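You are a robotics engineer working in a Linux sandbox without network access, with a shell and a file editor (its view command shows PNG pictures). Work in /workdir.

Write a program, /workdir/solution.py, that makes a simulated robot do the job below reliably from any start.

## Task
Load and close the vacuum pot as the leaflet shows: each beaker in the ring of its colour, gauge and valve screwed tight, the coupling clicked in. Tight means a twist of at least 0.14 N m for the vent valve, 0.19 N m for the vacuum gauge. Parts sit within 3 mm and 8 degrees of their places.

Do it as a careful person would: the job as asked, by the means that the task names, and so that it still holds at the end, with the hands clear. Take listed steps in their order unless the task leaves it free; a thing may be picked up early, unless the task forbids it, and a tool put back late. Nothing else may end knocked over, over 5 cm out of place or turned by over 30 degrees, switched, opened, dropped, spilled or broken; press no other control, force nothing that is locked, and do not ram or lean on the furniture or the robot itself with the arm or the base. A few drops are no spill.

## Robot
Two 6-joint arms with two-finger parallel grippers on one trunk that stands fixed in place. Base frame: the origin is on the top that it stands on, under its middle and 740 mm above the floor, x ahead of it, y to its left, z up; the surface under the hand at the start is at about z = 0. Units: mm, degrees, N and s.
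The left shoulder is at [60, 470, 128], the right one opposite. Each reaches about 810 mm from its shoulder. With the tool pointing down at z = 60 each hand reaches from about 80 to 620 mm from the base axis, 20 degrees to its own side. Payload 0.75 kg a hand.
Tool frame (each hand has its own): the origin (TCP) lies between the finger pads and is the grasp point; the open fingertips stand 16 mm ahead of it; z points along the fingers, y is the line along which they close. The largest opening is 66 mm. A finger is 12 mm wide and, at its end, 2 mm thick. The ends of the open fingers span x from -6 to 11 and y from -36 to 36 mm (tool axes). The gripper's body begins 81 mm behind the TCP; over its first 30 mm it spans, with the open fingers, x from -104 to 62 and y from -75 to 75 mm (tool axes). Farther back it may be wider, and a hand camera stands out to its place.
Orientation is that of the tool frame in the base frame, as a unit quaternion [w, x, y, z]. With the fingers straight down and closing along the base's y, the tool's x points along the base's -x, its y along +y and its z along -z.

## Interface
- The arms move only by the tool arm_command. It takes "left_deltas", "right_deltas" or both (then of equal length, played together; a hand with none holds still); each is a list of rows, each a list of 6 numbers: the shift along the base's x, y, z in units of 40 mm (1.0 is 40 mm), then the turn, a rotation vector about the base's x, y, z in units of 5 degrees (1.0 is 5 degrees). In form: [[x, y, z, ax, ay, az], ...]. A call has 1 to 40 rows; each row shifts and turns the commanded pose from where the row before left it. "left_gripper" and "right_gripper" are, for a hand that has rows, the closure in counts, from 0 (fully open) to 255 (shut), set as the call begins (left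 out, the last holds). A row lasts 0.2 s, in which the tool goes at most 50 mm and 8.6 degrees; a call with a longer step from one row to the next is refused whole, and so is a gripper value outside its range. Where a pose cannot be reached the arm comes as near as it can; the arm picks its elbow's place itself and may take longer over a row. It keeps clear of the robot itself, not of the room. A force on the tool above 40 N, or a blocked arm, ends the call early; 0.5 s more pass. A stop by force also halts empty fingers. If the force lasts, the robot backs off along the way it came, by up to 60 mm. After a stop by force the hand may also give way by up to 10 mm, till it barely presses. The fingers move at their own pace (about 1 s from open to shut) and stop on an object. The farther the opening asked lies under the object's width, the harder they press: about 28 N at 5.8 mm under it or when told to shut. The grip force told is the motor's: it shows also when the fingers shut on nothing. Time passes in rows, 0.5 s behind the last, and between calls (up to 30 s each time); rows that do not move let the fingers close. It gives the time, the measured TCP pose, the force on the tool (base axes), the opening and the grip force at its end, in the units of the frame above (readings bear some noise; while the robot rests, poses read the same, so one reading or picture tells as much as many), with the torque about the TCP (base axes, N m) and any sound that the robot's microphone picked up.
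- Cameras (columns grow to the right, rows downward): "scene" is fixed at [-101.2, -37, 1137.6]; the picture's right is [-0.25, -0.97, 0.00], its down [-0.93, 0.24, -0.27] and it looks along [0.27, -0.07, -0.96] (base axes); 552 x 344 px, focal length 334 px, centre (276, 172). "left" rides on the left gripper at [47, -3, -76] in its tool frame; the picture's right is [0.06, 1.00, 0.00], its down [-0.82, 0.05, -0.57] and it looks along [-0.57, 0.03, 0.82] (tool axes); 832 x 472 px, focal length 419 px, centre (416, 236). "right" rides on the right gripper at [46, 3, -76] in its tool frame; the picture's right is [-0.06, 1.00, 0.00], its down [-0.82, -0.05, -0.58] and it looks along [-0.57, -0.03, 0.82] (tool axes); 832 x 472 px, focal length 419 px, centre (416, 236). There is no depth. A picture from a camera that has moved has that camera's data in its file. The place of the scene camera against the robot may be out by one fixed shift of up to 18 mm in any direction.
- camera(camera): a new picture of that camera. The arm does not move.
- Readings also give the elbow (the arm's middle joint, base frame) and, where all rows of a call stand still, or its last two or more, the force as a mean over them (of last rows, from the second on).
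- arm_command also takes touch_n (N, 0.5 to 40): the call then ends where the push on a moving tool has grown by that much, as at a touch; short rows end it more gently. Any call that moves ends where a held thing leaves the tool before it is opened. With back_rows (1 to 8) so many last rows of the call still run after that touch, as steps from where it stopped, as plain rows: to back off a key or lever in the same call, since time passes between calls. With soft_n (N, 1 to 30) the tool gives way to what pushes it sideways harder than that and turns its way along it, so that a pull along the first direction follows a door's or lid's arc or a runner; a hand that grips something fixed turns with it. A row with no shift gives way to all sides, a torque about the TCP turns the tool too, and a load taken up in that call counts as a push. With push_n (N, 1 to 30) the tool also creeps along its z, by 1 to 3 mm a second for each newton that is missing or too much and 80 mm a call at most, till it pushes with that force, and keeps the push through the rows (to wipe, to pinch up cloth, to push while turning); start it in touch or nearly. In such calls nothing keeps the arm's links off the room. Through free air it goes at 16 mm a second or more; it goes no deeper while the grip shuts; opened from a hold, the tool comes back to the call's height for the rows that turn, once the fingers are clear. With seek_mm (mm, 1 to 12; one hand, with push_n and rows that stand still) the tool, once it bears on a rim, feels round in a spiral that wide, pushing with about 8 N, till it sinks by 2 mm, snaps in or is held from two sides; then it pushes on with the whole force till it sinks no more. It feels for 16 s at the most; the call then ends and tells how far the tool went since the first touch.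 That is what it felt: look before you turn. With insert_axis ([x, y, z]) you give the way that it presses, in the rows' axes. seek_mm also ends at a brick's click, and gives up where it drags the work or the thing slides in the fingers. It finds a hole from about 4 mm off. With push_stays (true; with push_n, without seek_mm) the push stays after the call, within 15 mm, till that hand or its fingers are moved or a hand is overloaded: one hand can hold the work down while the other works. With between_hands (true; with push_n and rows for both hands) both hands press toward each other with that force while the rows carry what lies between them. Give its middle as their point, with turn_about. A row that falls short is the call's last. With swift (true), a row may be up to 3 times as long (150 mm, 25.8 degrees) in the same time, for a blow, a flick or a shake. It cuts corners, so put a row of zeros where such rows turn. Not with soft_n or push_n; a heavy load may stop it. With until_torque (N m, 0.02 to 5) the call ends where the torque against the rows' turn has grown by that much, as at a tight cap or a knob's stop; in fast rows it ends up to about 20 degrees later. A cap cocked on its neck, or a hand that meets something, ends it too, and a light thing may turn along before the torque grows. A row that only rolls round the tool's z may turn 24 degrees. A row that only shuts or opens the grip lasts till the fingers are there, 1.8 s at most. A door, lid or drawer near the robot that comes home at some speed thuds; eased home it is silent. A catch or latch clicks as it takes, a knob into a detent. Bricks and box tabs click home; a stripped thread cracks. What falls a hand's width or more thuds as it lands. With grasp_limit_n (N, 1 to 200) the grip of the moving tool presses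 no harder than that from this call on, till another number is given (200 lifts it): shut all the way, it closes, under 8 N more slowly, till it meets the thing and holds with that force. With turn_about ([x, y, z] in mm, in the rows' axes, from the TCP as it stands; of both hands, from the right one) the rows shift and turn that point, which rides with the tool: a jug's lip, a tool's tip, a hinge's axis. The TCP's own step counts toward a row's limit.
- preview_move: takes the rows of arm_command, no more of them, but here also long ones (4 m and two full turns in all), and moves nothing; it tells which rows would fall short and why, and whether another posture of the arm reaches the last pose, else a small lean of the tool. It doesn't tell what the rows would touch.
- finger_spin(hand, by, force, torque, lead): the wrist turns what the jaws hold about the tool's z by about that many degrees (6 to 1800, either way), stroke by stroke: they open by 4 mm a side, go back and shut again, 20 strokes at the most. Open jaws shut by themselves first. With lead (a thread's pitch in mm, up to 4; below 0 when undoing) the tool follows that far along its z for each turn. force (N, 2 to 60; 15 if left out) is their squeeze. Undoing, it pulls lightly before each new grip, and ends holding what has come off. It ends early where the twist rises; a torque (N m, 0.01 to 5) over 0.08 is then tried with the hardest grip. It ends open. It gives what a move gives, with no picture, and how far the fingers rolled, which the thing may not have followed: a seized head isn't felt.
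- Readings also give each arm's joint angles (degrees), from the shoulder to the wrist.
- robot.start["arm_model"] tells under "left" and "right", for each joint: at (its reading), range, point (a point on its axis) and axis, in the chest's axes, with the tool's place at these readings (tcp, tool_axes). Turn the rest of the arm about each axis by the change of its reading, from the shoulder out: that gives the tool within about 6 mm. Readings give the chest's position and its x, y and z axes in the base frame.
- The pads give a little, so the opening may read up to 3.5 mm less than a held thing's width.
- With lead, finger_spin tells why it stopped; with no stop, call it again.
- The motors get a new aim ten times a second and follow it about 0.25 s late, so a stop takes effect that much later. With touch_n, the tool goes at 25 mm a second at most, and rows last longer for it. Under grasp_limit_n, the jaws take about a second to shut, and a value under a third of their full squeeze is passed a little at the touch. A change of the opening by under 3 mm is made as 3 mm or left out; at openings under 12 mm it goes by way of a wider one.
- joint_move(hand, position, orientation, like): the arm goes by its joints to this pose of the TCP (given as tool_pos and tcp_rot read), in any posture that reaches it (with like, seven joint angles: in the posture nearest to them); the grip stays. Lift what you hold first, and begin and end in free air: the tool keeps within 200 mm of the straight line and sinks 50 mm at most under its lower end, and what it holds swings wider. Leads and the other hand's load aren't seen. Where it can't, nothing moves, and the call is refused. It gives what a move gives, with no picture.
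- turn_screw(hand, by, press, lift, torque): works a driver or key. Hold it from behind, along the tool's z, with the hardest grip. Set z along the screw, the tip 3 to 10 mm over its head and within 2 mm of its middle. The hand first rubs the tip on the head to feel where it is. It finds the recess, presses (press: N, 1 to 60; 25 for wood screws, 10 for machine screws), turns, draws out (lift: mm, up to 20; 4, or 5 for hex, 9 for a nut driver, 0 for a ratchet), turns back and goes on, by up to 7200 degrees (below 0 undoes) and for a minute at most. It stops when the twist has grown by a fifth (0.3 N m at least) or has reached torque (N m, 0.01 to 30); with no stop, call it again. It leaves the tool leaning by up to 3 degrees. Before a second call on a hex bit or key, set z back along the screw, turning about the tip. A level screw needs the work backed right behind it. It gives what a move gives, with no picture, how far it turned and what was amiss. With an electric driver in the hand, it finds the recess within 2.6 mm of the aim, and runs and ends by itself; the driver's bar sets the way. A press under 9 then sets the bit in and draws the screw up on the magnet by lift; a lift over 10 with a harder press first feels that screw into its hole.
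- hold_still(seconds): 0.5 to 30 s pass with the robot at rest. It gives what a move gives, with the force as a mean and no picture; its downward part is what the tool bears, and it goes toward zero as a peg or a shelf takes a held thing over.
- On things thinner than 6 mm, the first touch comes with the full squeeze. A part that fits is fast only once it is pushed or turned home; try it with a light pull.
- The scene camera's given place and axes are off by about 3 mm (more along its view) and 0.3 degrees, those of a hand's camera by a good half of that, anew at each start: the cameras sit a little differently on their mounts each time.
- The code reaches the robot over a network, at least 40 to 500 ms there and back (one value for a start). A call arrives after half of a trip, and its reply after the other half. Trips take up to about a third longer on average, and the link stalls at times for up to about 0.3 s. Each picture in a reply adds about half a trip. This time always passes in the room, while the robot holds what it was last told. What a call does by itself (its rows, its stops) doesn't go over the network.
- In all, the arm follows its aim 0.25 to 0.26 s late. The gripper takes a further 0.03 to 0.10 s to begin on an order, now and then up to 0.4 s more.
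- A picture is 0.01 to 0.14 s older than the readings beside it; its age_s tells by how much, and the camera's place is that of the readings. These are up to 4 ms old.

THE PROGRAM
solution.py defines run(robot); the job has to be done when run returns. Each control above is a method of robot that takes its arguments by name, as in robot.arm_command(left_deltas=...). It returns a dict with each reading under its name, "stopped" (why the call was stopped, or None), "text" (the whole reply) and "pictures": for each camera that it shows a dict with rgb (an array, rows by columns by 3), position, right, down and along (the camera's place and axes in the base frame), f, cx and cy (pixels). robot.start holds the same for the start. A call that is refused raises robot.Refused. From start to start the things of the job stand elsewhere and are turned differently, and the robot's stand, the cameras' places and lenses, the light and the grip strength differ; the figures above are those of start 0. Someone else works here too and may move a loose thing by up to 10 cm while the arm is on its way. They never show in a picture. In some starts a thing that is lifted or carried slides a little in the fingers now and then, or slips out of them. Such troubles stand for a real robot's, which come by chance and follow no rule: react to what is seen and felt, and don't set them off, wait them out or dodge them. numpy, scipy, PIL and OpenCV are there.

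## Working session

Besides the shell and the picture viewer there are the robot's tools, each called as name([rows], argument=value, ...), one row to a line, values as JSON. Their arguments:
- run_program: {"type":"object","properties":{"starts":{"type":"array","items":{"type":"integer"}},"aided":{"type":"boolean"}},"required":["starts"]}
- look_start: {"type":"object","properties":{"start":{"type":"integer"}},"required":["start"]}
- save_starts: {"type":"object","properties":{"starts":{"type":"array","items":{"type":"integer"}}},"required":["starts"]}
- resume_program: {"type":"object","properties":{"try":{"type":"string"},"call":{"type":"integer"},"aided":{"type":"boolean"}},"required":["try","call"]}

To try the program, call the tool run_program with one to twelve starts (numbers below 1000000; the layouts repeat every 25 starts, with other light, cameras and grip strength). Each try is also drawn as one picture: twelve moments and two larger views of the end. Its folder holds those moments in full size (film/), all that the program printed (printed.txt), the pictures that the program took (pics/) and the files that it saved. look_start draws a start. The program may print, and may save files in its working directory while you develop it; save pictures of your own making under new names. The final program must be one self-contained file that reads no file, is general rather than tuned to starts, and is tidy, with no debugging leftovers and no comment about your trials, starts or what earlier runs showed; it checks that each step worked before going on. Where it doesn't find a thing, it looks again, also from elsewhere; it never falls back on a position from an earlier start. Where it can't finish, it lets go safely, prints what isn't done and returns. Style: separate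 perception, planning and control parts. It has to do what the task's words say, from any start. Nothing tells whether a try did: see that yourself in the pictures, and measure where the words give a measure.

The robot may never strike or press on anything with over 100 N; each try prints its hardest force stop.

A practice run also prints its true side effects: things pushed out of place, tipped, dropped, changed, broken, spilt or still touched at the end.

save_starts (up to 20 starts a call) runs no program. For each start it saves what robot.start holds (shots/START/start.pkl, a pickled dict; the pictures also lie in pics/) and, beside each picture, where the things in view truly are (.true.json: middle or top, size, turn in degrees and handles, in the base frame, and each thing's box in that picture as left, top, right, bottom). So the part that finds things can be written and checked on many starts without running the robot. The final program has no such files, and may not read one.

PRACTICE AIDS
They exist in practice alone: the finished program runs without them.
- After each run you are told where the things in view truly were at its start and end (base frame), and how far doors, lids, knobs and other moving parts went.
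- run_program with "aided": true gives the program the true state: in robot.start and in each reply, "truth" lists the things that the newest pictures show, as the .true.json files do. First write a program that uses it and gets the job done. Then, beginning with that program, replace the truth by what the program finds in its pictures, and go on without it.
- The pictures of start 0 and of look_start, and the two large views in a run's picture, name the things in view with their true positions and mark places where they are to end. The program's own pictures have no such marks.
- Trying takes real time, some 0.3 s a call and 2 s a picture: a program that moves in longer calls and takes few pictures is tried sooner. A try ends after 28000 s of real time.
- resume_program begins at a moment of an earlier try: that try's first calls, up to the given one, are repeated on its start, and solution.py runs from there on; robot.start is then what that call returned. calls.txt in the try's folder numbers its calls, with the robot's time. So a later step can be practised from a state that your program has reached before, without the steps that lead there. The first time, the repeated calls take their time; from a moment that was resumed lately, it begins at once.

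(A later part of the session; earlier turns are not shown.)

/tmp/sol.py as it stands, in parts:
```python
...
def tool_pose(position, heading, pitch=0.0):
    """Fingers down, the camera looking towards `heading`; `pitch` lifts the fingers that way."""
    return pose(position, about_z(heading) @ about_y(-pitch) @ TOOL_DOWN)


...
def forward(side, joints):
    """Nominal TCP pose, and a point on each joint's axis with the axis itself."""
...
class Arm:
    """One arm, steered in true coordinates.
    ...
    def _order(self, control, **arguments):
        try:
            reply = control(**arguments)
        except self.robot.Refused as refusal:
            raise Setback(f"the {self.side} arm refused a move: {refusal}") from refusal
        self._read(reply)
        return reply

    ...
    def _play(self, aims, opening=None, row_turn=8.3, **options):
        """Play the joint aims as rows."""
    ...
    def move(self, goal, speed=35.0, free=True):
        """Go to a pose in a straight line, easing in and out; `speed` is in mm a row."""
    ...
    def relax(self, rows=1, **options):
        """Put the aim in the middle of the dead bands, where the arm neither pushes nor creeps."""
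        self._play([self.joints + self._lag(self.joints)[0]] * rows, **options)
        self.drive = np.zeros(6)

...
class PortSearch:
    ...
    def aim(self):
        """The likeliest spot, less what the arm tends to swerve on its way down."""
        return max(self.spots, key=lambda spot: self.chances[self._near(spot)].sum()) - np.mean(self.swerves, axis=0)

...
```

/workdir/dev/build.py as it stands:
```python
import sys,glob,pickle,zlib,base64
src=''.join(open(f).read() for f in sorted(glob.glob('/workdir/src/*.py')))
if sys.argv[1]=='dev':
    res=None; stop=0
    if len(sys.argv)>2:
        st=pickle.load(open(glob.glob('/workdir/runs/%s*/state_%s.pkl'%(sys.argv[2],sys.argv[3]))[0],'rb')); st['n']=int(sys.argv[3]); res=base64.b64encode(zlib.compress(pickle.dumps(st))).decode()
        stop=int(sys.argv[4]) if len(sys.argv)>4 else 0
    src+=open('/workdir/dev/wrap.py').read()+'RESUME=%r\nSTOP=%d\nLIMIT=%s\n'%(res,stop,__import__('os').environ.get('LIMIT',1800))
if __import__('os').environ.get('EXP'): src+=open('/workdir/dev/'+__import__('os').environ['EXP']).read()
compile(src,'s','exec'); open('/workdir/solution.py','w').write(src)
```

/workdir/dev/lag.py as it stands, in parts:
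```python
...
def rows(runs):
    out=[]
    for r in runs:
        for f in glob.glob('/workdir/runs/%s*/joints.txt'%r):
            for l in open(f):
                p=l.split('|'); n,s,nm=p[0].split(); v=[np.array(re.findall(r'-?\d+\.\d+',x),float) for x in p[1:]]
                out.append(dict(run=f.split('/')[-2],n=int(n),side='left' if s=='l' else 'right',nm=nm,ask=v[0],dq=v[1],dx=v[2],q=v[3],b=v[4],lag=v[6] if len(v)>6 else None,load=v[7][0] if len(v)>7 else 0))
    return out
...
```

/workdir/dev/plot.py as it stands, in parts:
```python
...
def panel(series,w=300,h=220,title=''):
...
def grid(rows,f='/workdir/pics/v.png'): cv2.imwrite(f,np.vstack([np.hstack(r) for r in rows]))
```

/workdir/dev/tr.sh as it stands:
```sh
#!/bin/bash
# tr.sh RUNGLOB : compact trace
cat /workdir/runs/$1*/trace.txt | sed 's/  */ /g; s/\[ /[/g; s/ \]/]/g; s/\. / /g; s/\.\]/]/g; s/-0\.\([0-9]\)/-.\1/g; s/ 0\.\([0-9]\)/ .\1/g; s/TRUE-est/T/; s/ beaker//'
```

View /workdir/pics/v.png

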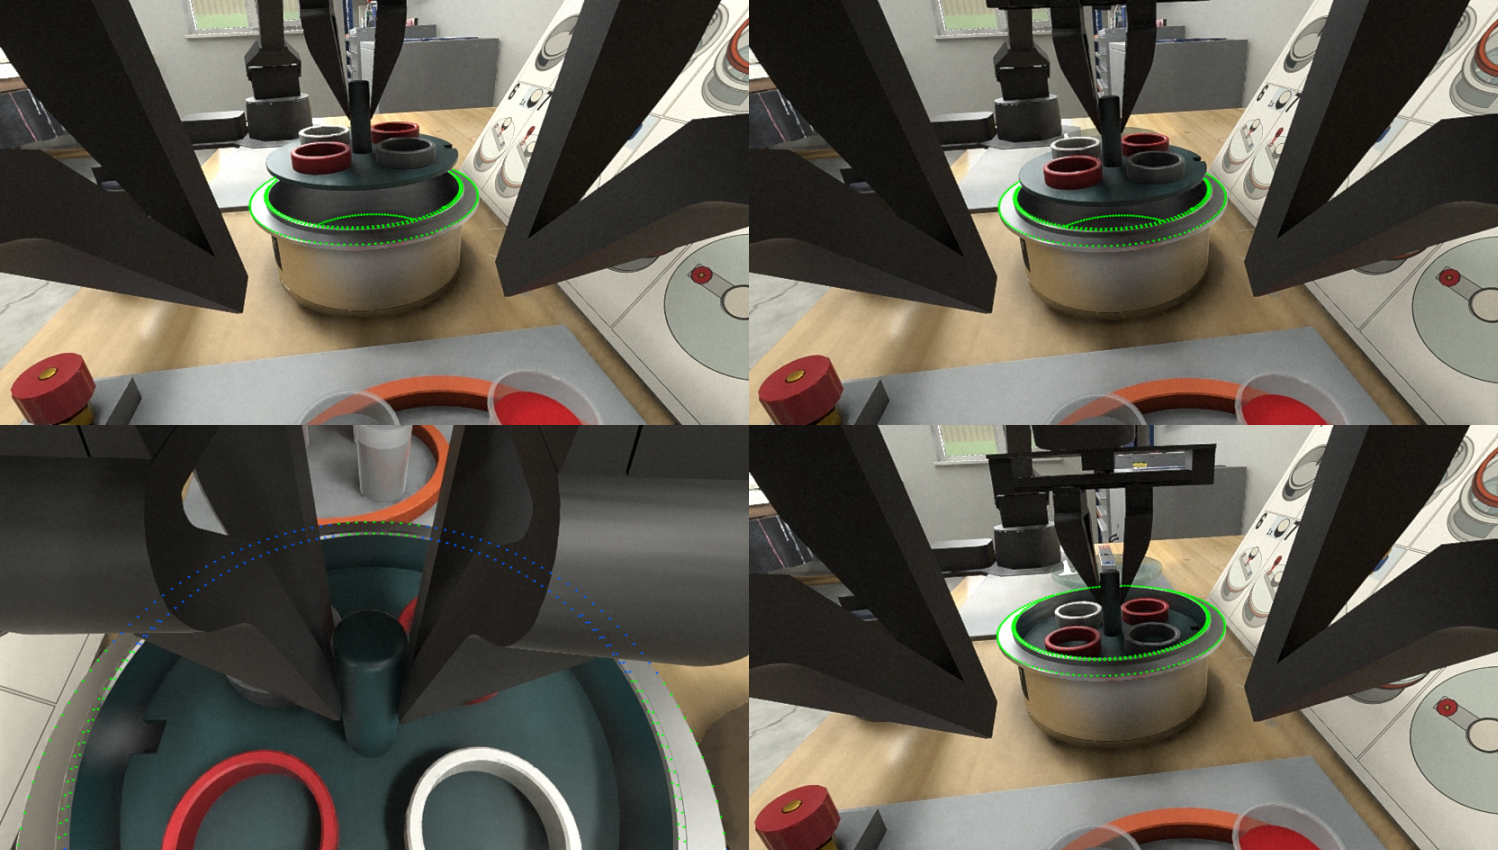

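```bash
cd /workdir; dev/tr.sh 044_start118 | grep -E "SETBACK|FIND|FOUND|PLACED|CHECKP" | cut -c1-130; dev/tr.sh 044_start118 | awk '$1>=60' | grep -B32 -m1 "is caught" | cut -c1-140
```

```text
56 87 CHECKPOINT 56 fit carrier
77 128 CHECKPOINT 77 set_down carrier
141 177 SETBACK the carrier is not where it was
146 184 CHECKPOINT 146 set_down carrier
223 246 PLACED carrier .8 1.0
223 246 CHECKPOINT 223 fit red
244 272 CHECKPOINT 244 set_down red
271 300 SETBACK the red is caught 11.5 mm and 1.4 degrees from its seat
273 302 CHECKPOINT 273 set_down red
286 314 SETBACK the red is caught 9.1 mm and .7 degrees from its seat
289 317 CHECKPOINT 289 set_down red
326 350 PLACED red 1.3 .0
326 350 CHECKPOINT 326 fit white
344 370 CHECKPOINT 344 set_down white
379 406 PLACED white .8 .0
379 406 CHECKPOINT 379 fit grey
397 425 CHECKPOINT 397 set_down grey
429 456 PLACED grey .7 .0
429 456 CHECKPOINT 429 fit red
448 478 CHECKPOINT 448 set_down red
483 511 PLACED red .9 .0
483 511 CHECKPOINT 483 fit sealing ring
503 535 CHECKPOINT 503 set_down sealing ring
549 573 PLACED sealing ring .5 .0
549 573 CHECKPOINT 549 fit lid
573 602 CHECKPOINT 573 set_down lid
608 630 PLACED lid 1.4 .2
608 630 CHECKPOINT 608 fit vacuum gauge
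629 654 CHECKPOINT 629 insert vacuum gauge
713 728 CHECKPOINT 713 screw_in vacuum gauge
801 826 PLACED vacuum gauge 1.1 .0
801 826 CHECKPOINT 801 fit vent valve
819 846 CHECKPOINT 819 insert vent valve
1071 1061 SETBACK the vent valve does not enter its port
1073 1063 CHECKPOINT 1073 insert vent valve
1103 1086 CHECKPOINT 1103 screw_in vent valve
1110 1096 SETBACK the thread of the vent valve does not take
1113 1099 CHECKPOINT 1113 insert vent valve
1150 1128 CHECKPOINT 1150 screw_in vent valve
1252 1239 PLACED vent valve 1.3 .0
1252 1239 CHECKPOINT 1252 fit hose coupling
1273 1263 CHECKPOINT 1273 insert hose coupling
1300 1289 CHECKPOINT 1300 click_in hose coupling
1327 1315 PLACED hose coupling .6 .0
237 265 move r [223 -313.4 55.7] h44 f[-0 1 7] tw0.08 w54.0 e [0 .5 -.3]
239 265 obs red r #239 sup .84 n160 s1 [222.9 -314.1 8] tilt .1 T [13 3.1 -0] y0 t0 z8
242 268 settle r [222.8 -313.7 56.2] h44 f[3 2 -5] tw-.01 w54.0 e [-.2 .4 .2 0 .7 .4]
243 270 grip [0 15] r [222.4 -313 56] h44 f[0 0 0] tw-.04 w36.3
244 272 move r [222.1 -312.7 85.9] h44 f[2 0 -8] tw-.04 w35.9 e [-.3 .3 -.1]
244 272 CHECKPOINT 244 set_down red
244 272 SET_DOWN red real 249 
244 272 LINE_UP red real 249 (72.0, 42.27293669283253)
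245 273 move r [221.1 -313.6 142.8] h43 f[-0 1 -8] tw-.03 w35.9 e [-1 -.9 -1.2]
246 278 move r [202.8 9 145.9] h42 f[-6 -15 -6] tw0.01 w35.9 e [-1.7 .8 1.9]
248 279 obs red H r #248 sup .79 n103 s4 [200.3 8.2 99.2] tilt 1.6 T [15.1 4.4 -1.2] y0 t0 z98
248 279 obs carrier r #248 sup .91 n172 s-0 [173.4 -22.1 8.3] tilt .0 T [13.7 4.1 -.3] y-0 t0 z8
248 279 obs pot r #248 sup .72 n202 s12 [172.7 -21.4 0] tilt .1 T [13.3 3.4 -0] y0 t0 z0
249 280 move r [204.3 6.6 127.9] h42 f[7 20 2] tw0.02 w35.9 e [-1.3 -.7 -3.1]
251 281 obs red H r #251 sup .80 n104 s1 [201.9 6.4 80.6] tilt .7 T [14.7 3.6 -1.1] y0 t1 z79
251 281 obs carrier r #251 sup .90 n178 s1 [173.4 -22.1 8.2] tilt .0 T [13.6 4.1 -.2] y-0 t0 z8
251 281 obs pot r #251 sup .77 n214 s5 [172.6 -21.3 0] tilt .1 T [13.4 3.3 -0] y0 t0 z0
260 290 settle r [205.7 7.1 130.9] h42 f[-5 -15 -3] tw0.03 w35.9 e [-.2 0 0 .2 .3 -.1]
262 291 obs red H r #262 sup .82 n103 s-0 [204.4 7.6 84.7] tilt .4 T [14.5 3.6 -1.2] y0 t1 z83
262 291 obs carrier r #262 sup .85 n159 s1 [173.4 -22.1 8.2] tilt .0 T [13.7 4.1 -.2] y-0 t0 z8
262 291 obs pot r #262 sup .79 n196 s5 [172.6 -21.2 0] tilt .1 T [13.4 3.3 -0] y0 t0 z0
262 291 LINE_UP red real 264 (19.0, 42.27293669283253)
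263 294 move r [204.6 7.2 78.2] h42 f[0 2 4] tw-.02 w35.9 e [-1.1 -.1 .3]
265 294 obs red H r #265 sup .80 n101 s4 [204.4 7.5 31.2] tilt .3 T [14.6 3.6 -.7] y0 t1 z30
265 294 obs carrier r #265 sup .83 n189 s8 [173.8 -21.8 8.1] tilt .0 T [13.2 3.8 -.1] y-0 t0 z8
265 294 obs pot r #265 sup .77 n154 s20 [173.6 -21 0] tilt .1 T [12.4 3.1 -0] y0 t0 z0
266 296 settle r [205.5 7.3 78.4] h42 f[-1 -0 -2] tw0.00 w35.9 e [-.4 -0 .5 .3 -.2 .2]
268 297 obs red H r #268 sup .77 n101 s2 [205.4 7.3 31.5] tilt .5 T [14.7 3.9 -1.5] y0 t1 z30
268 297 obs carrier r #268 sup .80 n188 s7 [173.7 -22 8] tilt .0 T [13.3 4 -0] y-0 t0 z8
268 297 obs pot r #268 sup .72 n148 s17 [173.7 -21.3 -0] tilt .1 T [12.3 3.3 0] y0 t0 z0
269 299 move r [207.1 9.1 69.7] h42 f[-1 -5 10] tw0.02 w35.5 e [1.1 1.4 6.7]
271 300 obs red H r #271 sup .68 n101 s5 [207.1 10 23] tilt 1.4 T [14.1 3.6 -.5] y0 t3 z22
271 300 SETBACK the red is caught 11.5 mm and 1.4 degrees from its seat
```

```bash
cd /workdir; dev/tr.sh 044_start118 | awk '$1>=819 && $1<=1155' | grep -vE "obs pot|settle|move|back_off" | cut -c1-140 | awk '{k=$3" "$4; if (k=="obs lid" && (n++%3)) next; print}' | head -120
```

```text
819 846 CHECKPOINT 819 insert vent valve
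819 846 INSERT vent valve real 796 
819 846 LINE_UP vent valve real 796 (10.0, 175.48447484541495, 7.0, array([0., 0., 0]))
823 856 obs vent valve H r #823 sup .88 n56 s2 [178.9 41.3 169] tilt 1.7 T [12.3 2.3 0] y0 t2 z169
823 856 obs lid r #823 sup .84 n245 s8 [173.5 -20.4 68.3] tilt .0 T [11.5 2.4 -.3] y-0 t0 z68
826 859 obs vent valve H r #826 sup .91 n56 s1 [177.6 41.2 114.9] tilt 1.0 T [12.5 2.1 .1] y0 t1 z115
834 866 obs vent valve H r #834 sup .91 n56 s-0 [178.5 40.8 121.5] tilt 1.3 T [12.9 2.5 -.9] y0 t2 z121
838 869 obs vent valve H r #838 sup .86 n56 s0 [178.1 39.2 118.7] tilt .9 T [12.2 2 -.1] y0 t1 z118
838 869 obs lid r #838 sup .62 n134 s7 [173.5 -20.8 68.3] tilt .0 T [11.5 2.8 -.3] y-0 t0 z68
842 872 sink [2.3 3] r [178 40 153.7] h176 f[-1 -6 0] tw0.02 w24.5
850 880 sink [6.5 3] r [176.7 37.8 152.8] h176 f[-4 -17 -5] tw0.01 w24.5
852 881 LINE_UP vent valve real 834 (10.0, 175.48447484541495, 7.0, array([0.8, .3, 0]))
855 883 obs vent valve H r #855 sup .88 n56 s0 [176.3 41.2 124.5] tilt 1.2 T [12.7 2.3 -1] y0 t2 z124
861 888 obs vent valve H r #861 sup .89 n56 s0 [178.8 41.4 122.7] tilt 1.0 T [13.4 1.9 -.2] y0 t1 z122
865 891 obs vent valve H r #865 sup .86 n56 s0 [178.5 37.9 120.4] tilt .6 T [12.8 2 -.4] y0 t1 z120
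865 891 obs lid r #865 sup .64 n148 s4 [173.4 -20.8 68.4] tilt .1 T [11.7 2.8 -.4] y-0 t0 z68
869 894 obs vent valve H r #869 sup .86 n56 s0 [178.5 38.9 120] tilt .6 T [12.7 2.2 -1.5] y0 t1 z119
873 897 sink [3.6 3] r [178.9 38.8 152.5] h176 f[-4 -18 -5] tw0.05 w24.5
883 906 sink [5.4 3] r [178.4 39.7 149.4] h176 f[-2 -10 4] tw0.00 w24.5
887 909 LINE_UP vent valve real 870 (10.0, 175.48447484541495, 7.0, array([0.3, .8, 0]))
889 910 obs vent valve H r #889 sup .89 n56 s0 [177.7 38.4 118] tilt 1.2 T [12.6 2.3 -.5] y0 t1 z117
897 917 obs vent valve H r #897 sup .91 n56 s0 [178.8 39.6 116.2] tilt 1.1 T [12.5 2.3 -.2] y0 t1 z116
897 917 obs lid r #897 sup .66 n130 s2 [173.5 -20.7 68.4] tilt .1 T [11.5 2.7 -.4] y-0 t0 z68
901 920 obs vent valve H r #901 sup .88 n56 s0 [178.6 40.4 118.6] tilt 1.1 T [12.8 2.6 -1.1] y0 t1 z118
904 923 sink [2.2 3] r [178.9 40.3 154] h176 f[-1 -6 1] tw-.05 w24.5
919 936 sink [8.8 3] r [179.9 42.7 151.8] h176 f[-0 -4 2] tw0.01 w24.5
923 940 LINE_UP vent valve real 902 (10.0, 175.48447484541495, 7.0, array([-.3, .1, 0]))
925 941 obs vent valve H r #925 sup .86 n56 s0 [180 40.8 120.6] tilt 1.3 T [12.5 2.1 -.6] y0 t1 z120
933 948 obs vent valve H r #933 sup .88 n56 s0 [178.6 40.5 118.8] tilt 1.0 T [12.7 2.6 -1.3] y0 t1 z118
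933 948 obs lid r #933 sup .77 n128 s2 [173.4 -20.4 68.4] tilt .1 T [11.6 2.4 -.4] y-0 t0 z68
939 952 sink [2.3 3] r [178.9 40.9 152.3] h176 f[-4 -14 -2] tw0.03 w24.5
950 962 sink [5.2 3] r [178.2 40 149.7] h176 f[-2 -11 3] tw0.02 w24.5
953 965 LINE_UP vent valve real 930 (10.0, 175.48447484541495, 7.0, array([-.7, .7, 0]))
955 965 obs vent valve H r #955 sup .89 n56 s0 [177.9 39.4 122] tilt 1.0 T [12.5 2.5 -1.5] y0 t1 z121
961 970 sink [5.5 3] r [177 40 154.3] h176 f[-5 -21 -7] tw-.01 w24.5
974 982 sink [7.9 3] r [177.7 40.2 150.4] h176 f[-4 -19 -7] tw0.00 w24.5
977 985 LINE_UP vent valve real 955 (10.0, 175.48447484541495, 7.0, array([0.2, -1.4, 0]))
979 986 obs vent valve H r #979 sup .89 n56 s0 [177.8 38.8 122.7] tilt 1.3 T [12.6 2.1 -1.2] y0 t2 z122
984 990 obs vent valve H r #984 sup .89 n56 s0 [178.7 39.2 120.8] tilt .5 T [12.5 1.9 -1.3] y0 t1 z120
984 990 obs lid r #984 sup .76 n143 s3 [173.6 -20.6 68.5] tilt .1 T [11.5 2.6 -.5] y-0 t0 z68
989 993 obs vent valve H r #989 sup .89 n56 s0 [178.3 37.9 120] tilt .4 T [12.8 2.1 0] y0 t1 z120
993 997 sink [3.5 3] r [178 39.1 152.4] h176 f[-1 -2 1] tw-.02 w24.5
1002 1005 sink [5.9 3] r [178.1 38.7 149.9] h176 f[-5 -19 -6] tw0.03 w24.5
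1005 1007 LINE_UP vent valve real 984 (10.0, 175.48447484541495, 7.0, array([1.3, -.4, 0]))
1008 1009 obs vent valve H r #1008 sup .91 n56 s0 [177.6 40 119.6] tilt .7 T [12.5 2.2 -.6] y0 t1 z119
1013 1013 obs vent valve H r #1013 sup .88 n56 s0 [179.3 40.3 121.5] tilt .6 T [12.9 1.9 -.5] y0 t1 z121
1013 1013 obs lid r #1013 sup .79 n136 s3 [173.5 -20.5 68.5] tilt .2 T [11.5 2.5 -.5] y-0 t0 z68
1019 1018 obs vent valve H r #1019 sup .88 n56 s0 [179.5 40.3 121.9] tilt 1.2 T [12.9 2.8 -.4] y0 t1 z121
1026 1024 obs vent valve H r #1026 sup .88 n56 s0 [179.1 39.4 116.6] tilt 1.2 T [12.3 2.6 -.6] y0 t1 z116
1032 1029 obs vent valve H r #1032 sup .89 n55 s0 [179.4 39.1 117.5] tilt 1.4 T [12.1 2.1 -1] y0 t2 z117
1032 1029 obs lid r #1032 sup .65 n125 s2 [173.4 -20.7 68.5] tilt .2 T [11.6 2.7 -.5] y-0 t0 z68
1036 1032 sink [0.9 3] r [178.7 38.9 152.1] h176 f[-2 -7 1] tw-.01 w24.3
1041 1036 sink [5.8 3] r [178.5 39.1 150.3] h176 f[-4 -10 0] tw-.01 w24.3
1045 1040 LINE_UP vent valve real 1026 (10.0, 175.48447484541495, 7.0, array([0.1, 1.1, 0]))
1047 1040 obs vent valve H r #1047 sup .85 n55 s1 [178.8 38.8 118] tilt 1.0 T [12.6 2.3 -1.5] y0 t1 z117
1055 1047 obs vent valve H r #1055 sup .89 n55 s0 [178.1 40.3 120.6] tilt 1.2 T [12.3 1.9 -1.1] y0 t2 z120
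1061 1053 sink [4 3] r [177.5 40.3 152.3] h176 f[-2 -9 -3] tw-.01 w24.1
1067 1057 sink [4.6 3] r [177.7 41.9 150.2] h176 f[-0 2 9] tw0.00 w24.1
1071 1061 SETBACK the vent valve does not enter its port
1071 1061 RECOVER vent valve real 1053 
1073 1063 CHECKPOINT 1073 insert vent valve
1073 1063 INSERT vent valve real 1055 
1073 1063 LINE_UP vent valve real 1055 (10.0, 175.20714274170965, 7.0, array([0., 0., 0]))
1076 1065 obs vent valve H r #1076 sup .84 n55 s0 [178.6 42.2 125.4] tilt 1.6 T [12.6 2.3 -.9] y0 t2 z124
1076 1065 obs lid r #1076 sup .76 n137 s0 [173.6 -20.4 68.5] tilt .2 T [11.5 2.4 -.5] y-0 t0 z68
1084 1072 obs vent valve H r #1084 sup .91 n55 s0 [178.5 39.2 118.6] tilt .7 T [12.7 2 -1.1] y0 t1 z118
1091 1077 sink [2.1 3] r [178.3 39.4 151.2] h175 f[-1 -3 2] tw-.01 w24.3
1101 1085 sink [4.8 3] r [178.1 39.5 146.5] h175 f[-4 -17 2] tw-.02 w24.3
1103 1086 obs vent valve H r #1103 sup .91 n55 s0 [178.4 39.3 108.6] tilt .8 T [11.7 2.4 -.6] y0 t0 z108
1103 1086 CHECKPOINT 1103 screw_in vent valve
1103 1086 SCREW_IN vent valve real 1091 
1104 1087 grip [0 11] r [178.3 40.1 149.3] h175 f[-4 -18 -7] tw-.02 w24.7
1105 1088 press [4] r [178.3 39.6 151.8] h175 f[-4 -16 -6] tw-.03 w24.7
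1106 1091 roll [260.6 1.1] r [177 38.9 148.8] h-85 f[-4 -16 -11] tw0.04 w24.7
1108 1092 obs vent valve H r #1108 sup .93 n56 s3 [177.4 39.1 112.3] tilt 1.2 T [12.9 2.2 -.8] y0 t1 z111
1109 1095 roll [-270.6] r [174.8 40.2 150.2] h-175 f[-4 -12 -6] tw-.02 w24.5
1110 1096 grip [0 200] r [174.6 40.3 151.5] h-175 f[-3 -11 -6] tw0.05 w24.1
1110 1096 SETBACK the thread of the vent valve does not take
1110 1096 RECOVER vent valve real 1112 
1113 1099 CHECKPOINT 1113 insert vent valve
1113 1099 INSERT vent valve real 1116 
1113 1099 LINE_UP vent valve real 1116 (10.0, 175.30483140435243, 7.0, array([0., 0., 0]))
1116 1102 obs vent valve H r #1116 sup .91 n56 s10 [175.8 40.9 125] tilt 2.7 T [13.3 1.6 -.5] y0 t3 z125
1121 1106 obs vent valve H r #1121 sup .89 n55 s1 [177.6 41.6 124.8] tilt .5 T [13.5 2.5 .2] y0 t0 z125
1121 1106 obs lid r #1121 sup .73 n146 s5 [173.6 -20 68.6] tilt .2 T [12.5 2 -.6] y-0 t0 z68
1126 1110 obs vent valve H r #1126 sup .87 n55 s1 [177.2 40 118.8] tilt 1.0 T [13 2.3 .2] y0 t1 z119
1127 1111 sink [2.3 3] r [176.4 39.3 154.4] h176 f[3 10 5] tw-.03 w24.1
1132 1115 sink [7.7 3] r [176.7 39 150.4] h176 f[0 1 4] tw0.01 w24.1
1134 1117 LINE_UP vent valve real 1141 (10.0, 175.30483140435243, 7.0, array([0 , .7, 0]))
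1136 1118 obs vent valve H r #1136 sup .89 n55 s0 [177.3 40.4 118.4] tilt 1.6 T [13 2.1 -.9] y0 t2 z118
1140 1121 sink [1.8 3] r [176 39.6 155.2] h176 f[1 4 6] tw0.03 w24.1
1148 1127 sink [8.6 3] r [176.1 39.6 146.2] h176 f[-2 -4 1] tw0.04 w24.1
1150 1128 obs vent valve H r #1150 sup .87 n55 s2 [177.1 39.9 108.4] tilt .8 T [12.2 2.2 -.4] y0 t0 z108
1150 1128 CHECKPOINT 1150 screw_in vent valve
1150 1128 SCREW_IN vent valve real 1159 
1151 1129 grip [0 11] r [176.1 39.6 146.4] h176 f[1 4 -1] tw-.05 w24.5
1152 1130 press [4] r [176 39.4 146] h176 f[5 20 11] tw-.01 w24.5
1153 1133 roll [260.9 1.1] r [176 38.5 145.7] h-84 f[1 2 -2] tw0.05 w24.7
1155 1134 obs vent valve H r #1155 sup .80 n56 s15 [177.6 39.2 107.6] tilt 1.8 T [12.1 1.8 .4] y0 t0 z108
```

```bash
cd /workdir; cat dev/j.py; python dev/j.py 044_start118 819 886 | cut -c1-150; python dev/j.py 044_start118 1090 1110 | cut -c1-150
```

```text
import sys; sys.argv,A=sys.argv[:1],sys.argv[1:]
exec(open('/workdir/dev/lag.py').read().split("if __name__")[0])
F=lambda v:' '.join(('%5.2f'%x).replace('0.',' .').replace('- .',' -.') if abs(x)>=0.045 else '    .' for x in v)
for r in rows([A[0]]):
    if any(int(a)<=r['n']<=int(b) for a,b in zip(A[1::2],A[2::2])): print(r['n'],r['nm'].ljust(6),F(r['ask'][:5]),'|',F(r['dq'][:5]),'|',F(r['dx']),'|',F(r['b']))
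819 move    -.19 -4.15 -3.42     .  6.63 |     . -2.98 -3.38  -.21  6.69 |   .12  1.14 29.59 |  -.13   .08  -.06   .13  -.07
820 move    -.32 -7.85 -17.78     . 24.71 |   .10 -7.05 -17.66  -.20 24.79 |  -.70   .42 123.10 |  -.13     .     .   .21  -.13
821 move   -2 .11 51.83 -72.07  -.44 17.74 | -19.95 51.10 -7 .79  -.41 16.92 | 155.78 23 .42   .83 |  -.13     .   .09   .29  -.19
822 relax      .     .     .     .     . |     .     .     .   .10  -.29 |  -.17  1.05  -.11 |  -.13   .08     .   .34  -.07
824 move    -.26 -3.07 13.68   .53 -1 .47 |     . -2.25 14.26   .41 -11.36 |  -.78  -.39 -53.24 |  -.13   .08     .   .34  -.07
825 relax      .     .     .     .     . |     .     .   .22   .11  -.33 |     .   .47  -.87 |  -.13   .12  -.15   .33   .05
827 nudge      .  -.05 -1.29  -.40  1.45 |   .06  -.10  -.26  -.32   .57 |   .26 -1.29  2.24 |  -.13   .12  -.15   .33   .05
828 nudge      .  -.94  -.91     .     . |   .05     .  -.85   .07   .05 |  -.14  2.59  4.50 |  -.13   .12  -.27   .35   .17
829 nudge      .  -.94   .83  -.41   .71 |     .     .   .63  -.08     . |  -.34 -2.06 -3.01 |  -.13   .12  -.20   .35   .17
830 nudge      .  -.90   .24  -.34   .45 |     .     .     .     .     . |  -.11  -.19   .09 |  -.13   .12  -.24   .35   .17
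831 nudge      .  -.87   .21  -.36   .39 |     .     .     .     .   .07 |  -.08  -.33   .26 |  -.13   .12  -.24   .35   .17
832 nudge      .  -.83   .19  -.35     . |     .  -.05     .  -.28     . |  1.00  -.33   .52 |  -.13   .12  -.24   .35   .17
833 relax      .     .     .     .     . |     .     .  -.33     .   .10 |  -.27   .77  1.86 |  -.13   .12  -.24   .37   .17
835 nudge      .  -.09  1.09     .     . |     .  -.12   .26   .09  -.10 |  -.12  -.54  -.33 |  -.13   .12  -.24   .37   .17
836 nudge      .     .   .97     .     . |     .     .   .43     .  -.08 |  -.08 -1.08 -2.45 |  -.13   .12  -.16   .37   .17
837 relax      .     .     .     .     . |     .     .     .     .     . |  -.19   .08   .09 |  -.13   .12  -.14   .37   .17
839 sink       .   .96     .     .     . |     .  -.12   .22   .08  -.42 |  -.15   .75  -.06 |  -.13   .12  -.14   .37   .17
840 sink       .  1.22  -.22  -.08   .43 |     .   .13     .     .     . |  -.06  -.10 -1.30 |  -.13   .12  -.14   .37   .17
841 sink       .  1.23  -.24  -.07   .39 |     .     .  -.06     .     . |     .   .13     . |  -.13   .12  -.14   .37   .17
842 sink       .  1.34  -.18  -.07   .36 |     .   .22  -.06     .     . |   .07   .43 -1.72 |  -.13   .12  -.14   .37   .17
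843 nudge      .  -.54   .53  -.37     . |     .  -.14  1.00  -.05  -.59 |  -.05 -1.29 -3.97 |  -.13   .12  -.14   .37   .17
844 nudge      . -1.17  -.35     .     . |     .  -.11   .22     .  -.19 |     .  -.13  -.19 |  -.13   .24  -.26   .37   .29
845 nudge      . -1.51  -.45     .     . |     .  -.05  -.48     .     . |   .16  1.61  3.07 |  -.13   .24  -.38   .37   .37
846 nudge      . -1.68   .55  -.36     . |     .  -.73   .75     .  -.32 |  -.39 -1.64  2.75 |  -.13   .24  -.29   .37   .37
847 nudge      .   .71  -.08  -.35     . |     .  -.05   .55  -.20  -.50 |   .36  -.17 -2.41 |  -.13   .26  -.41   .37   .48
848 sink       .   .96     .     .     . |     .     .   .29     .  -.29 |  -.36   .13 -1.73 |  -.13   .26  -.53   .38   .60
849 sink       .  1.08  -.29     .   .29 |   .08     .  -.29     .   .57 |  -.99  -.84  1.57 |  -.13   .26  -.53   .38   .60
850 sink    -.12  1.23     .     .  -.29 |     .     .     .     .     . |     .   .07   .09 |  -.13   .26  -.53   .38   .60
851 relax      .     .     .     .     . |     .     .     .   .11     . |  -.48     .   .06 |  -.13   .26  -.53   .38   .60
852 back_o     . -1.35     .     .     . |   .14  -.22  -.25     .   .30 | -1.21  -.08  3.32 |  -.13   .26  -.53   .38   .60
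853 move    -.81  2.10 -2.59   .73  1.72 |  -.44   .87 -2.49   .78  1.69 |  1.81  2.12  5.10 |  -.13   .26  -.53   .38   .60
854 relax      .     .     .     .     . |     .     .  -.22     .   .17 |  -.22   .14  1.00 |  -.17   .30  -.46   .33   .56
856 nudge      .  -.12  1.38  -.92  -.85 |     .  -.14   .26  -.75  -.13 |  2.20  -.99     . |  -.17   .30  -.46   .33   .56
857 nudge      .  1.38  1.00     .     . |     .   .62   .18   .19     . |  -.79   .08 -6.66 |  -.17   .42  -.34   .34   .46
858 nudge      .  -.83   .74  -.43     . |     .   .09     .  -.39   .44 |  1.00 -1.68  -.67 |  -.17   .37  -.26   .26   .46
859 nudge      .  -.92  -.61   .34     . |     .     .  -.56   .17   .06 |  -.33  1.65  3.30 |  -.17   .37  -.26   .29   .34
860 relax      .     .     .     .     . |     .     .  -.37   .09     . |   .17  1.03  2.17 |  -.17   .37  -.19   .29   .34
862 nudge      .  -.08  1.14     .     . |     .  -.08   .18     .   .06 |   .32  -.93  -.27 |  -.17   .37  -.19   .29   .34
863 nudge      .     .  1.17     .  -.56 |     .     .   .39     .     . |  -.54 -1.12 -1.97 |  -.17   .37  -.08   .29   .34
864 relax      .     .     .     .     . |     .     .     .     .   .32 |  -.28 -1.10     . |  -.17   .37     .   .29   .34
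866 nudge      .  -.07   .10     .  -.64 |     .  -.05   .08   .13  -.35 |  -.08   .97   .06 |  -.17   .37     .   .29   .34
867 nudge      .     .     .  -.33  -.36 |     .     .     .  -.07     . |   .21  -.08  -.08 |  -.17   .37     .   .23   .33
868 relax      .     .     .     .     . |     .     .   .13     .  -.05 |  -.07  -.25  -.61 |  -.17   .37     .   .23   .33
870 sink       .   .96     .     .     . |     .  -.08   .19     .  -.12 |  -.07  -.20  -.32 |  -.17   .37     .   .23   .33
871 sink       .  1.18  -.19     .   .12 |     .     .   .19     .  -.11 |  -.18  -.15 -1.09 |  -.17   .37     .   .23   .33
872 sink       .  1.31  -.38     .   .24 |     .     .     .     .  -.08 |     .   .18  -.27 |  -.17   .37     .   .23   .33
873 sink       .  1.44  -.42     .   .32 |     .   .43     .  -.17     . |   .70   .15 -3.71 |  -.17   .37     .   .23   .33
874 nudge      .  1.02  -.86     .     . |     .   .32  -.92     .   .15 |   .54  2.47  1.87 |  -.17   .37     .   .23   .33
875 nudge      .   .77   .99     .     . |     .     .   .74     .     . |  -.43 -2.40 -4.10 |  -.17   .31   .09   .23   .25
876 nudge      .   .74  -.61     .     . |   .07     .  -.27     .     . |  -.56   .98  1.48 |  -.17   .31   .05   .23   .25
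877 nudge      .   .75  -.35  -.32     . |     .     .     .  -.15     . |   .46     .  -.06 |  -.17   .31   .07   .23   .25
878 sink       .   .96     .     .     . |     .     .     .     .     . |  -.11  -.10  -.39 |  -.17   .31   .07   .23   .25
879 sink       .  1.08     .     .     . |     .     .     .     .     . |   .08     .  -.08 |  -.17   .31   .07   .23   .25
880 sink       .  1.22     .     .     . |     .   .05   .14     .  -.19 |  -.19   .29 -1.18 |  -.17   .31   .07   .23   .25
881 sink       .  1.31  -.17     .   .20 |     .  -.06   .18     .  -.14 |  -.20  -.09  -.39 |  -.17   .31   .07   .23   .25
882 sink       .  1.51  -.35     .   .33 |     .   .36  -.61     .   .63 |  -.08  -.10  -.11 |  -.17   .31   .07   .23   .25
883 sink    -.05  1.30   .25     .  -.30 |     .     .     .     .     . |  -.07  -.21  -.08 |  -.17   .31   .07   .23   .25
884 relax      .     .     .     .     . |     .     .  -.20     .   .19 |  -.10     .   .91 |  -.17   .31   .07   .23   .25
885 back_o     . -1.84   .20     .     . |   .08     .  -.22     .   .30 |  -.73  -.21  1.28 |  -.17   .31   .07   .23   .25
886 back_o     . -1.97   .41     .     . |     .  -.39     .     .     . |  -.31   .08  3.67 |  -.17   .31   .07   .23   .25
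1090 sink       .  1.22   .56     .  -.32 |     .     .     .     .  -.09 |   .09   .28  -.30 |  -.21  -.27   .66   .17  -.30
1091 sink       .  1.33   .55     .  -.23 |     .     .   .73     .  -.48 |  -.23  -.64 -3.66 |  -.21  -.27   .66   .17  -.30
1092 sink       .   .96     .     .     . |     .     .     .     .   .13 |  -.08  -.39  -.34 |  -.21  -.27   .66   .17  -.30
1093 sink       .  1.06     .     .  -.14 |     .     .  -.09     .     . |     .   .28   .29 |  -.21  -.27   .66   .17  -.30
1094 sink       .  1.18   .11     .  -.15 |     .   .05  -.09     .   .08 |  -.11   .08     . |  -.21  -.27   .66   .17  -.30
1095 sink       .  1.28   .20     .  -.22 |     .     .     .     .  -.05 |     .   .10  -.43 |  -.21  -.27   .66   .17  -.30
1096 sink       .  1.38   .17     .  -.18 |     .   .24  -.25     .   .23 |  -.29   .16  -.87 |  -.21  -.27   .66   .17  -.30
1097 sink    -.06  1.29   .42     .  -.41 |     .     .     .     .     . |     .     .     . |  -.21  -.27   .66   .17  -.30
1098 sink    -.06  1.44   .42     .  -.41 |     .     .     .     .     . |     .  -.07  -.36 |  -.21  -.27   .66   .17  -.30
1099 sink    -.06  1.55   .40     .  -.41 |     .   .14   .20     .  -.16 |   .21  -.08 -2.33 |  -.21  -.27   .66   .17  -.30
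1100 sink    -.05  1.56   .20     .  -.25 |     .   .08     .     .     . |     .     .  -.70 |  -.21  -.27   .66   .17  -.30
1101 sink       .  1.62   .20     .  -.25 |     .     .     .     .     . |     .     .     . |  -.21  -.27   .66   .17  -.30
1102 relax      .     .     .     .     . |     .   .32  -.58     .   .53 |   .19   .11   .12 |  -.21  -.27   .66   .17  -.30
1104 relax      .     .     .     .     . |     .  -.08  -.42   .14   .33 |  -.30   .27  2.94 |  -.21  -.27   .66   .17  -.30
1105 press      .  -.13   .54     .     . |     .     .  -.50     .   .60 |     .  -.49  2.52 |  -.21  -.27   .66   .17  -.30
1106 roll       .  -.16  1.29     .  -.79 |   .10     .   .60     .  -.29 | -1.26  -.65 -3.00 |  -.21  -.27   .66   .17  -.30
1107 relax      .     .     .     .     . |     .     .  -.23  -.06   .28 |     .  -.22  1.30 |  -.21  -.27   .66   .17  -.30
1109 roll       .  -.07   .37   .06  -.34 |   .13  -.10   .14   .33  -.34 | -2.06  1.21   .13 |  -.21  -.27   .66   .17  -.30
1110 relax      .     .     .     .     . |     .     .  -.22     .   .17 |  -.18   .12  1.31 |  -.21  -.27   .66   .17  -.30
```

```bash
cd /workdir; cat dev/lag.py | head -20; cat dev/plot.py | head -30; sed -n '/^8[34][0-9] /p' runs/044_start118/calls.txt | cut -c1-260 | head -8
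```

```text
exec(open('/workdir/dev/off.py').read())
import re
def rows(runs):
    out=[]
    for r in runs:
        for f in glob.glob('/workdir/runs/%s*/joints.txt'%r):
            for l in open(f):
                p=l.split('|'); n,s,nm=p[0].split(); v=[np.array(re.findall(r'-?\d+\.\d+',x),float) for x in p[1:]]
                out.append(dict(run=f.split('/')[-2],n=int(n),side='left' if s=='l' else 'right',nm=nm,ask=v[0],dq=v[1],dx=v[2],q=v[3],b=v[4],lag=v[6] if len(v)>6 else None,load=v[7][0] if len(v)>7 else 0))
    return out
def basis(side,q,j):
    t,P,A=forward(side,q); g=np.array([0,0,-9.81e-3])
    return np.array([np.cross(t[:3,k],g)@A[j] for k in range(3)]+[np.cross(t[:3,3]-P[j],g)@A[j]])
if __name__=='__main__':
    R=rows(sys.argv[1:])
    for j in (3,4,5):
        D=[r for r in R if r['nm'] in('move','nudge') and abs(r['dq'][j])>0.15]
        X=np.array([np.r_[basis(r['side'],r['q'],j)[:3],np.sign(r['dq'][j]),1] for r in D]); y=np.array([r['ask'][j]-r['dq'][j] for r in D]); w=np.ones(len(y))
        for i in range(6):
            c=np.linalg.lstsq(X*w[:,None],y*w,rcond=1e-4)[0]; e=y-X@c; w=1/np.sqrt(1+(e/0.15)**2)
import numpy as np, cv2
COL=[(200,0,0),(0,0,220),(0,150,0),(0,140,200),(160,0,160),(80,80,80)]
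def panel(series,w=300,h=220,title=''):
    im=np.full((h,w,3),255,np.uint8)
    xs=np.concatenate([np.asarray(s[0],float) for s in series]); ys=np.concatenate([np.asarray(s[1],float) for s in series])
    x0,x1,y0,y1=np.nanmin(xs),np.nanmax(xs),np.nanmin(ys),np.nanmax(ys); x1+=1e-9;y1+=1e-9
    P=lambda x,y:(int(40+(x-x0)/(x1-x0)*(w-48)),int(h-16-(y-y0)/(y1-y0)*(h-30)))
    for t in np.linspace(0,1,5):
        y=y0+t*(y1-y0); cv2.line(im,P(x0,y),P(x1,y),(225,225,225)); cv2.putText(im,'%.3g'%y,(0,P(x0,y)[1]+3),0,0.33,(0,0,0))
        x=x0+t*(x1-x0); cv2.line(im,P(x,y0),P(x,y1),(225,225,225)); cv2.putText(im,'%.3g'%x,(P(x,y0)[0]-18,h-3),0,0.33,(0,0,0))
    for i,s in enumerate(series):
        pts=[P(x,y) for x,y in zip(s[0],s[1]) if np.isfinite(x) and np.isfinite(y)]
        for p in pts: cv2.circle(im,p,2,COL[i%6],-1)
        if len(s)>2 and s[2]:
            for a,b in zip(pts,pts[1:]): cv2.line(im,a,b,COL[i%6],1)
    cv2.putText(im,title,(45,10),0,0.4,(0,0,0))
    return im
def grid(rows,f='/workdir/pics/v.png'): cv2.imwrite(f,np.vstack([np.hstack(r) for r in rows]))
830 863.5 s arm_command
831 864.5 s arm_command
832 865.4 s arm_command
833 866.2 s arm_command
834 866.2 s camera
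835 867.5 s arm_command
836 868.4 s arm_command
837 869.2 s arm_command
```

```bash
cd /workdir; cat > /tmp/p.py <<'EOF'
import sys; sys.argv=sys.argv[:1]
exec(open('/workdir/dev/lag.py').read().split("if __name__")[0]); g0=grid
exec(open('/workdir/dev/plot.py').read())
P=[]
for run in ('044_start118','044_start120','044_start121','043_start117'):
    R=[r for r in rows([run]) if r['side']=='right' and r['q'][2]<68 and r['nm'] not in ('roll',)]
    n=np.array([r['n'] for r in R]); lag=np.array([r['lag'] for r in R]); q=np.array([r['q'] for r in R])
    m=(np.abs(lag[:,2]-np.median(lag[:,2]))<3)&(np.abs(lag[:,4]-np.median(lag[:,4]))<2)
    R2=[r for r in rows([run]) if r['side']=='right' and r['q'][2]>90 and r['nm'] not in ('roll',)]
    l2=np.array([r['lag'] for r in R2])
    P.append([panel([(n[m],lag[m,2]),(n[m],lag[m,4])],600,240,run+' lag3 blue, lag5 red'),panel([(lag[m,2],lag[m,4])],350,240,'lag5 vs lag3 far'),panel([(l2[:,2],l2[:,4])],350,240,'near')])
grid(P)
EOF
python /tmp/p.py
```

```text
(no output)
```

View /workdir/pics/v.png

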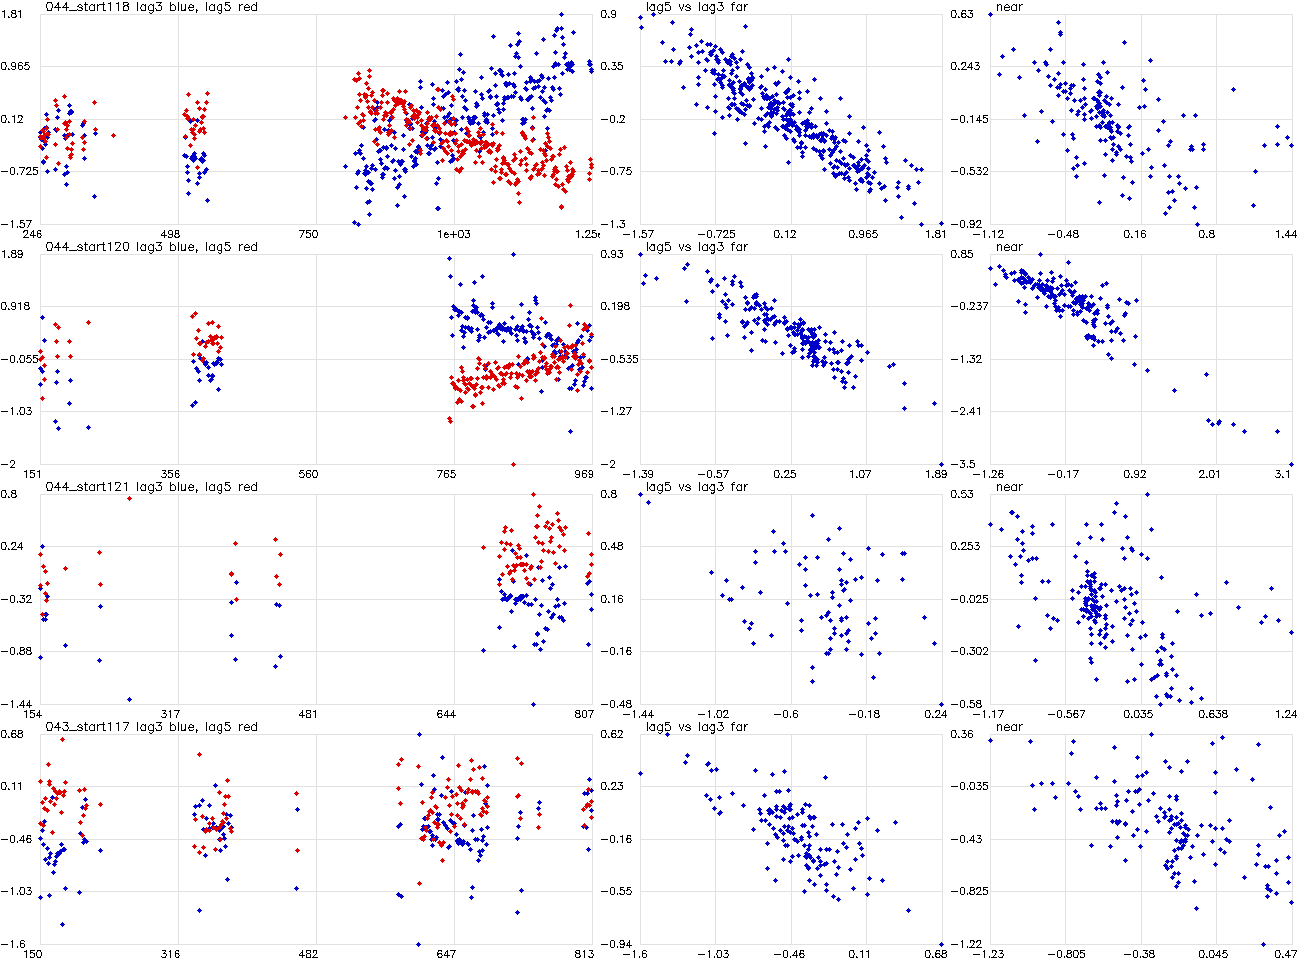

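```bash
cd /workdir; cat > dev/x2.py <<'EOF'

def run(robot):
    A=Arm(robot,'right'); f=open('out.txt','w')
    def say(*a): print(*a,file=f,flush=True)
    F=lambda v:' '.join('%5.2f'%x for x in v)
    A.move(tool_pose([180,-100,230],80)); A.move(tool_pose([180,30,185],80)); A.relax(); A.bias[:]=0
    say(robot.preview_move(right_deltas=[[0,0,0,0,0,0]]))
    say(robot.preview_move(right_deltas=[[0,5,0,0,0,0]]))
    base=A.aim.copy(); dice=np.random.default_rng(0)
    def jm(aim):
        tool=forward('right',aim)[0]; x,y,z,w=Rotation.from_matrix(tool[:3,:3]).as_quat()
        r=A._order(robot.joint_move,hand='right',position=tool[:3,3].tolist(),orientation=[w,x,y,z]); A.aim=aim.copy(); return r
    def show(tag,r=None): say(tag,'aim',F((A.aim-base)[:5]),'| q',F((A.joints-base)[:5]),'| f',A.force.round(),r['clock'] if r else '')
    show('start')
    r=jm(base); show('jm',r); say(r['text'])
    for rep in range(2):
        for i in range(24):
            A._play([base+np.eye(6)[1]*dice.uniform(-1.8,1.8)]*2); show('row')
        A._play([base]*2); show('row')
        show('jm',jm(base))
        for i in range(24 if rep==0 else 0):
            show('jm',jm(base+np.eye(6)[1]*dice.uniform(-1.8,1.8)))
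        show('jm',jm(base))
EOF
EXP=x2.py python dev/build.py dev
```

```text
(no output)
```

run_program(starts=[118], aided=true)

```text
start 118: the program ran to its end; ended at 79 s after 85 calls; force stops 0; side effects: none; picture: runs/045_start118/film.png
truly, at the start (base frame, mm): vacuum pot middle [186.0, -18.0, 37.0], turned -94.0 degrees; beaker carrier middle [73.0, 187.0, 37.0], turned -90.0 degrees; red resin beaker middle [236.0, -311.0, 34.0], turned -90.0 degrees; red resin beaker middle [236.0, -239.0, 34.0], turned -90.0 degrees; grey resin beaker middle [164.0, -239.0, 34.0], turned -90.0 degrees; white resin beaker middle [164.0, -311.0, 34.0], turned -90.0 degrees; sealing ring middle [200.0, -275.0, 14.0], turned -90.0 degrees; acrylic lid middle [211.0, 305.0, 30.0], turned -90.0 degrees; vacuum gauge middle [35.0, -265.0, 36.0], turned -90.0 degrees; vent valve middle [35.0, -190.0, 36.0], turned -90.0 degrees; hose coupling middle [35.0, -340.0, 37.0], turned -90.0 degrees; beaker board middle [150.0, -275.0, 13.0], turned -90.0 degrees; vacuum lid board middle [151.0, 255.0, 4.0], turned -90.0 degrees; vacuum pot leaflet middle [438.0, -17.0, 133.0], turned -91.0 degrees
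truly, at the end (base frame, mm): vacuum pot middle [186.0, -18.0, 37.0], turned -94.0 degrees; beaker carrier middle [73.0, 187.0, 37.0], turned -90.0 degrees; red resin beaker middle [236.0, -311.0, 34.0], turned -90.0 degrees; red resin beaker middle [236.0, -239.0, 34.0], turned -90.0 degrees; grey resin beaker middle [164.0, -239.0, 34.0], turned -90.0 degrees; white resin beaker middle [164.0, -311.0, 34.0], turned -90.0 degrees; sealing ring middle [200.0, -275.0, 14.0], turned -90.0 degrees; acrylic lid middle [211.0, 305.0, 30.0], turned -90.0 degrees; vacuum gauge middle [35.0, -265.0, 36.0], turned -90.0 degrees; vent valve middle [35.0, -190.0, 36.0], turned -90.0 degrees; hose coupling middle [35.0, -340.0, 37.0], turned -90.0 degrees; vacuum pot leaflet middle [438.0, -17.0, 133.0], turned -91.0 degrees; vacuum lid board middle [151.0, 255.0, 4.0], turned -90.0 degrees; beaker board middle [150.0, -275.0, 13.0], turned -90.0 degrees
```

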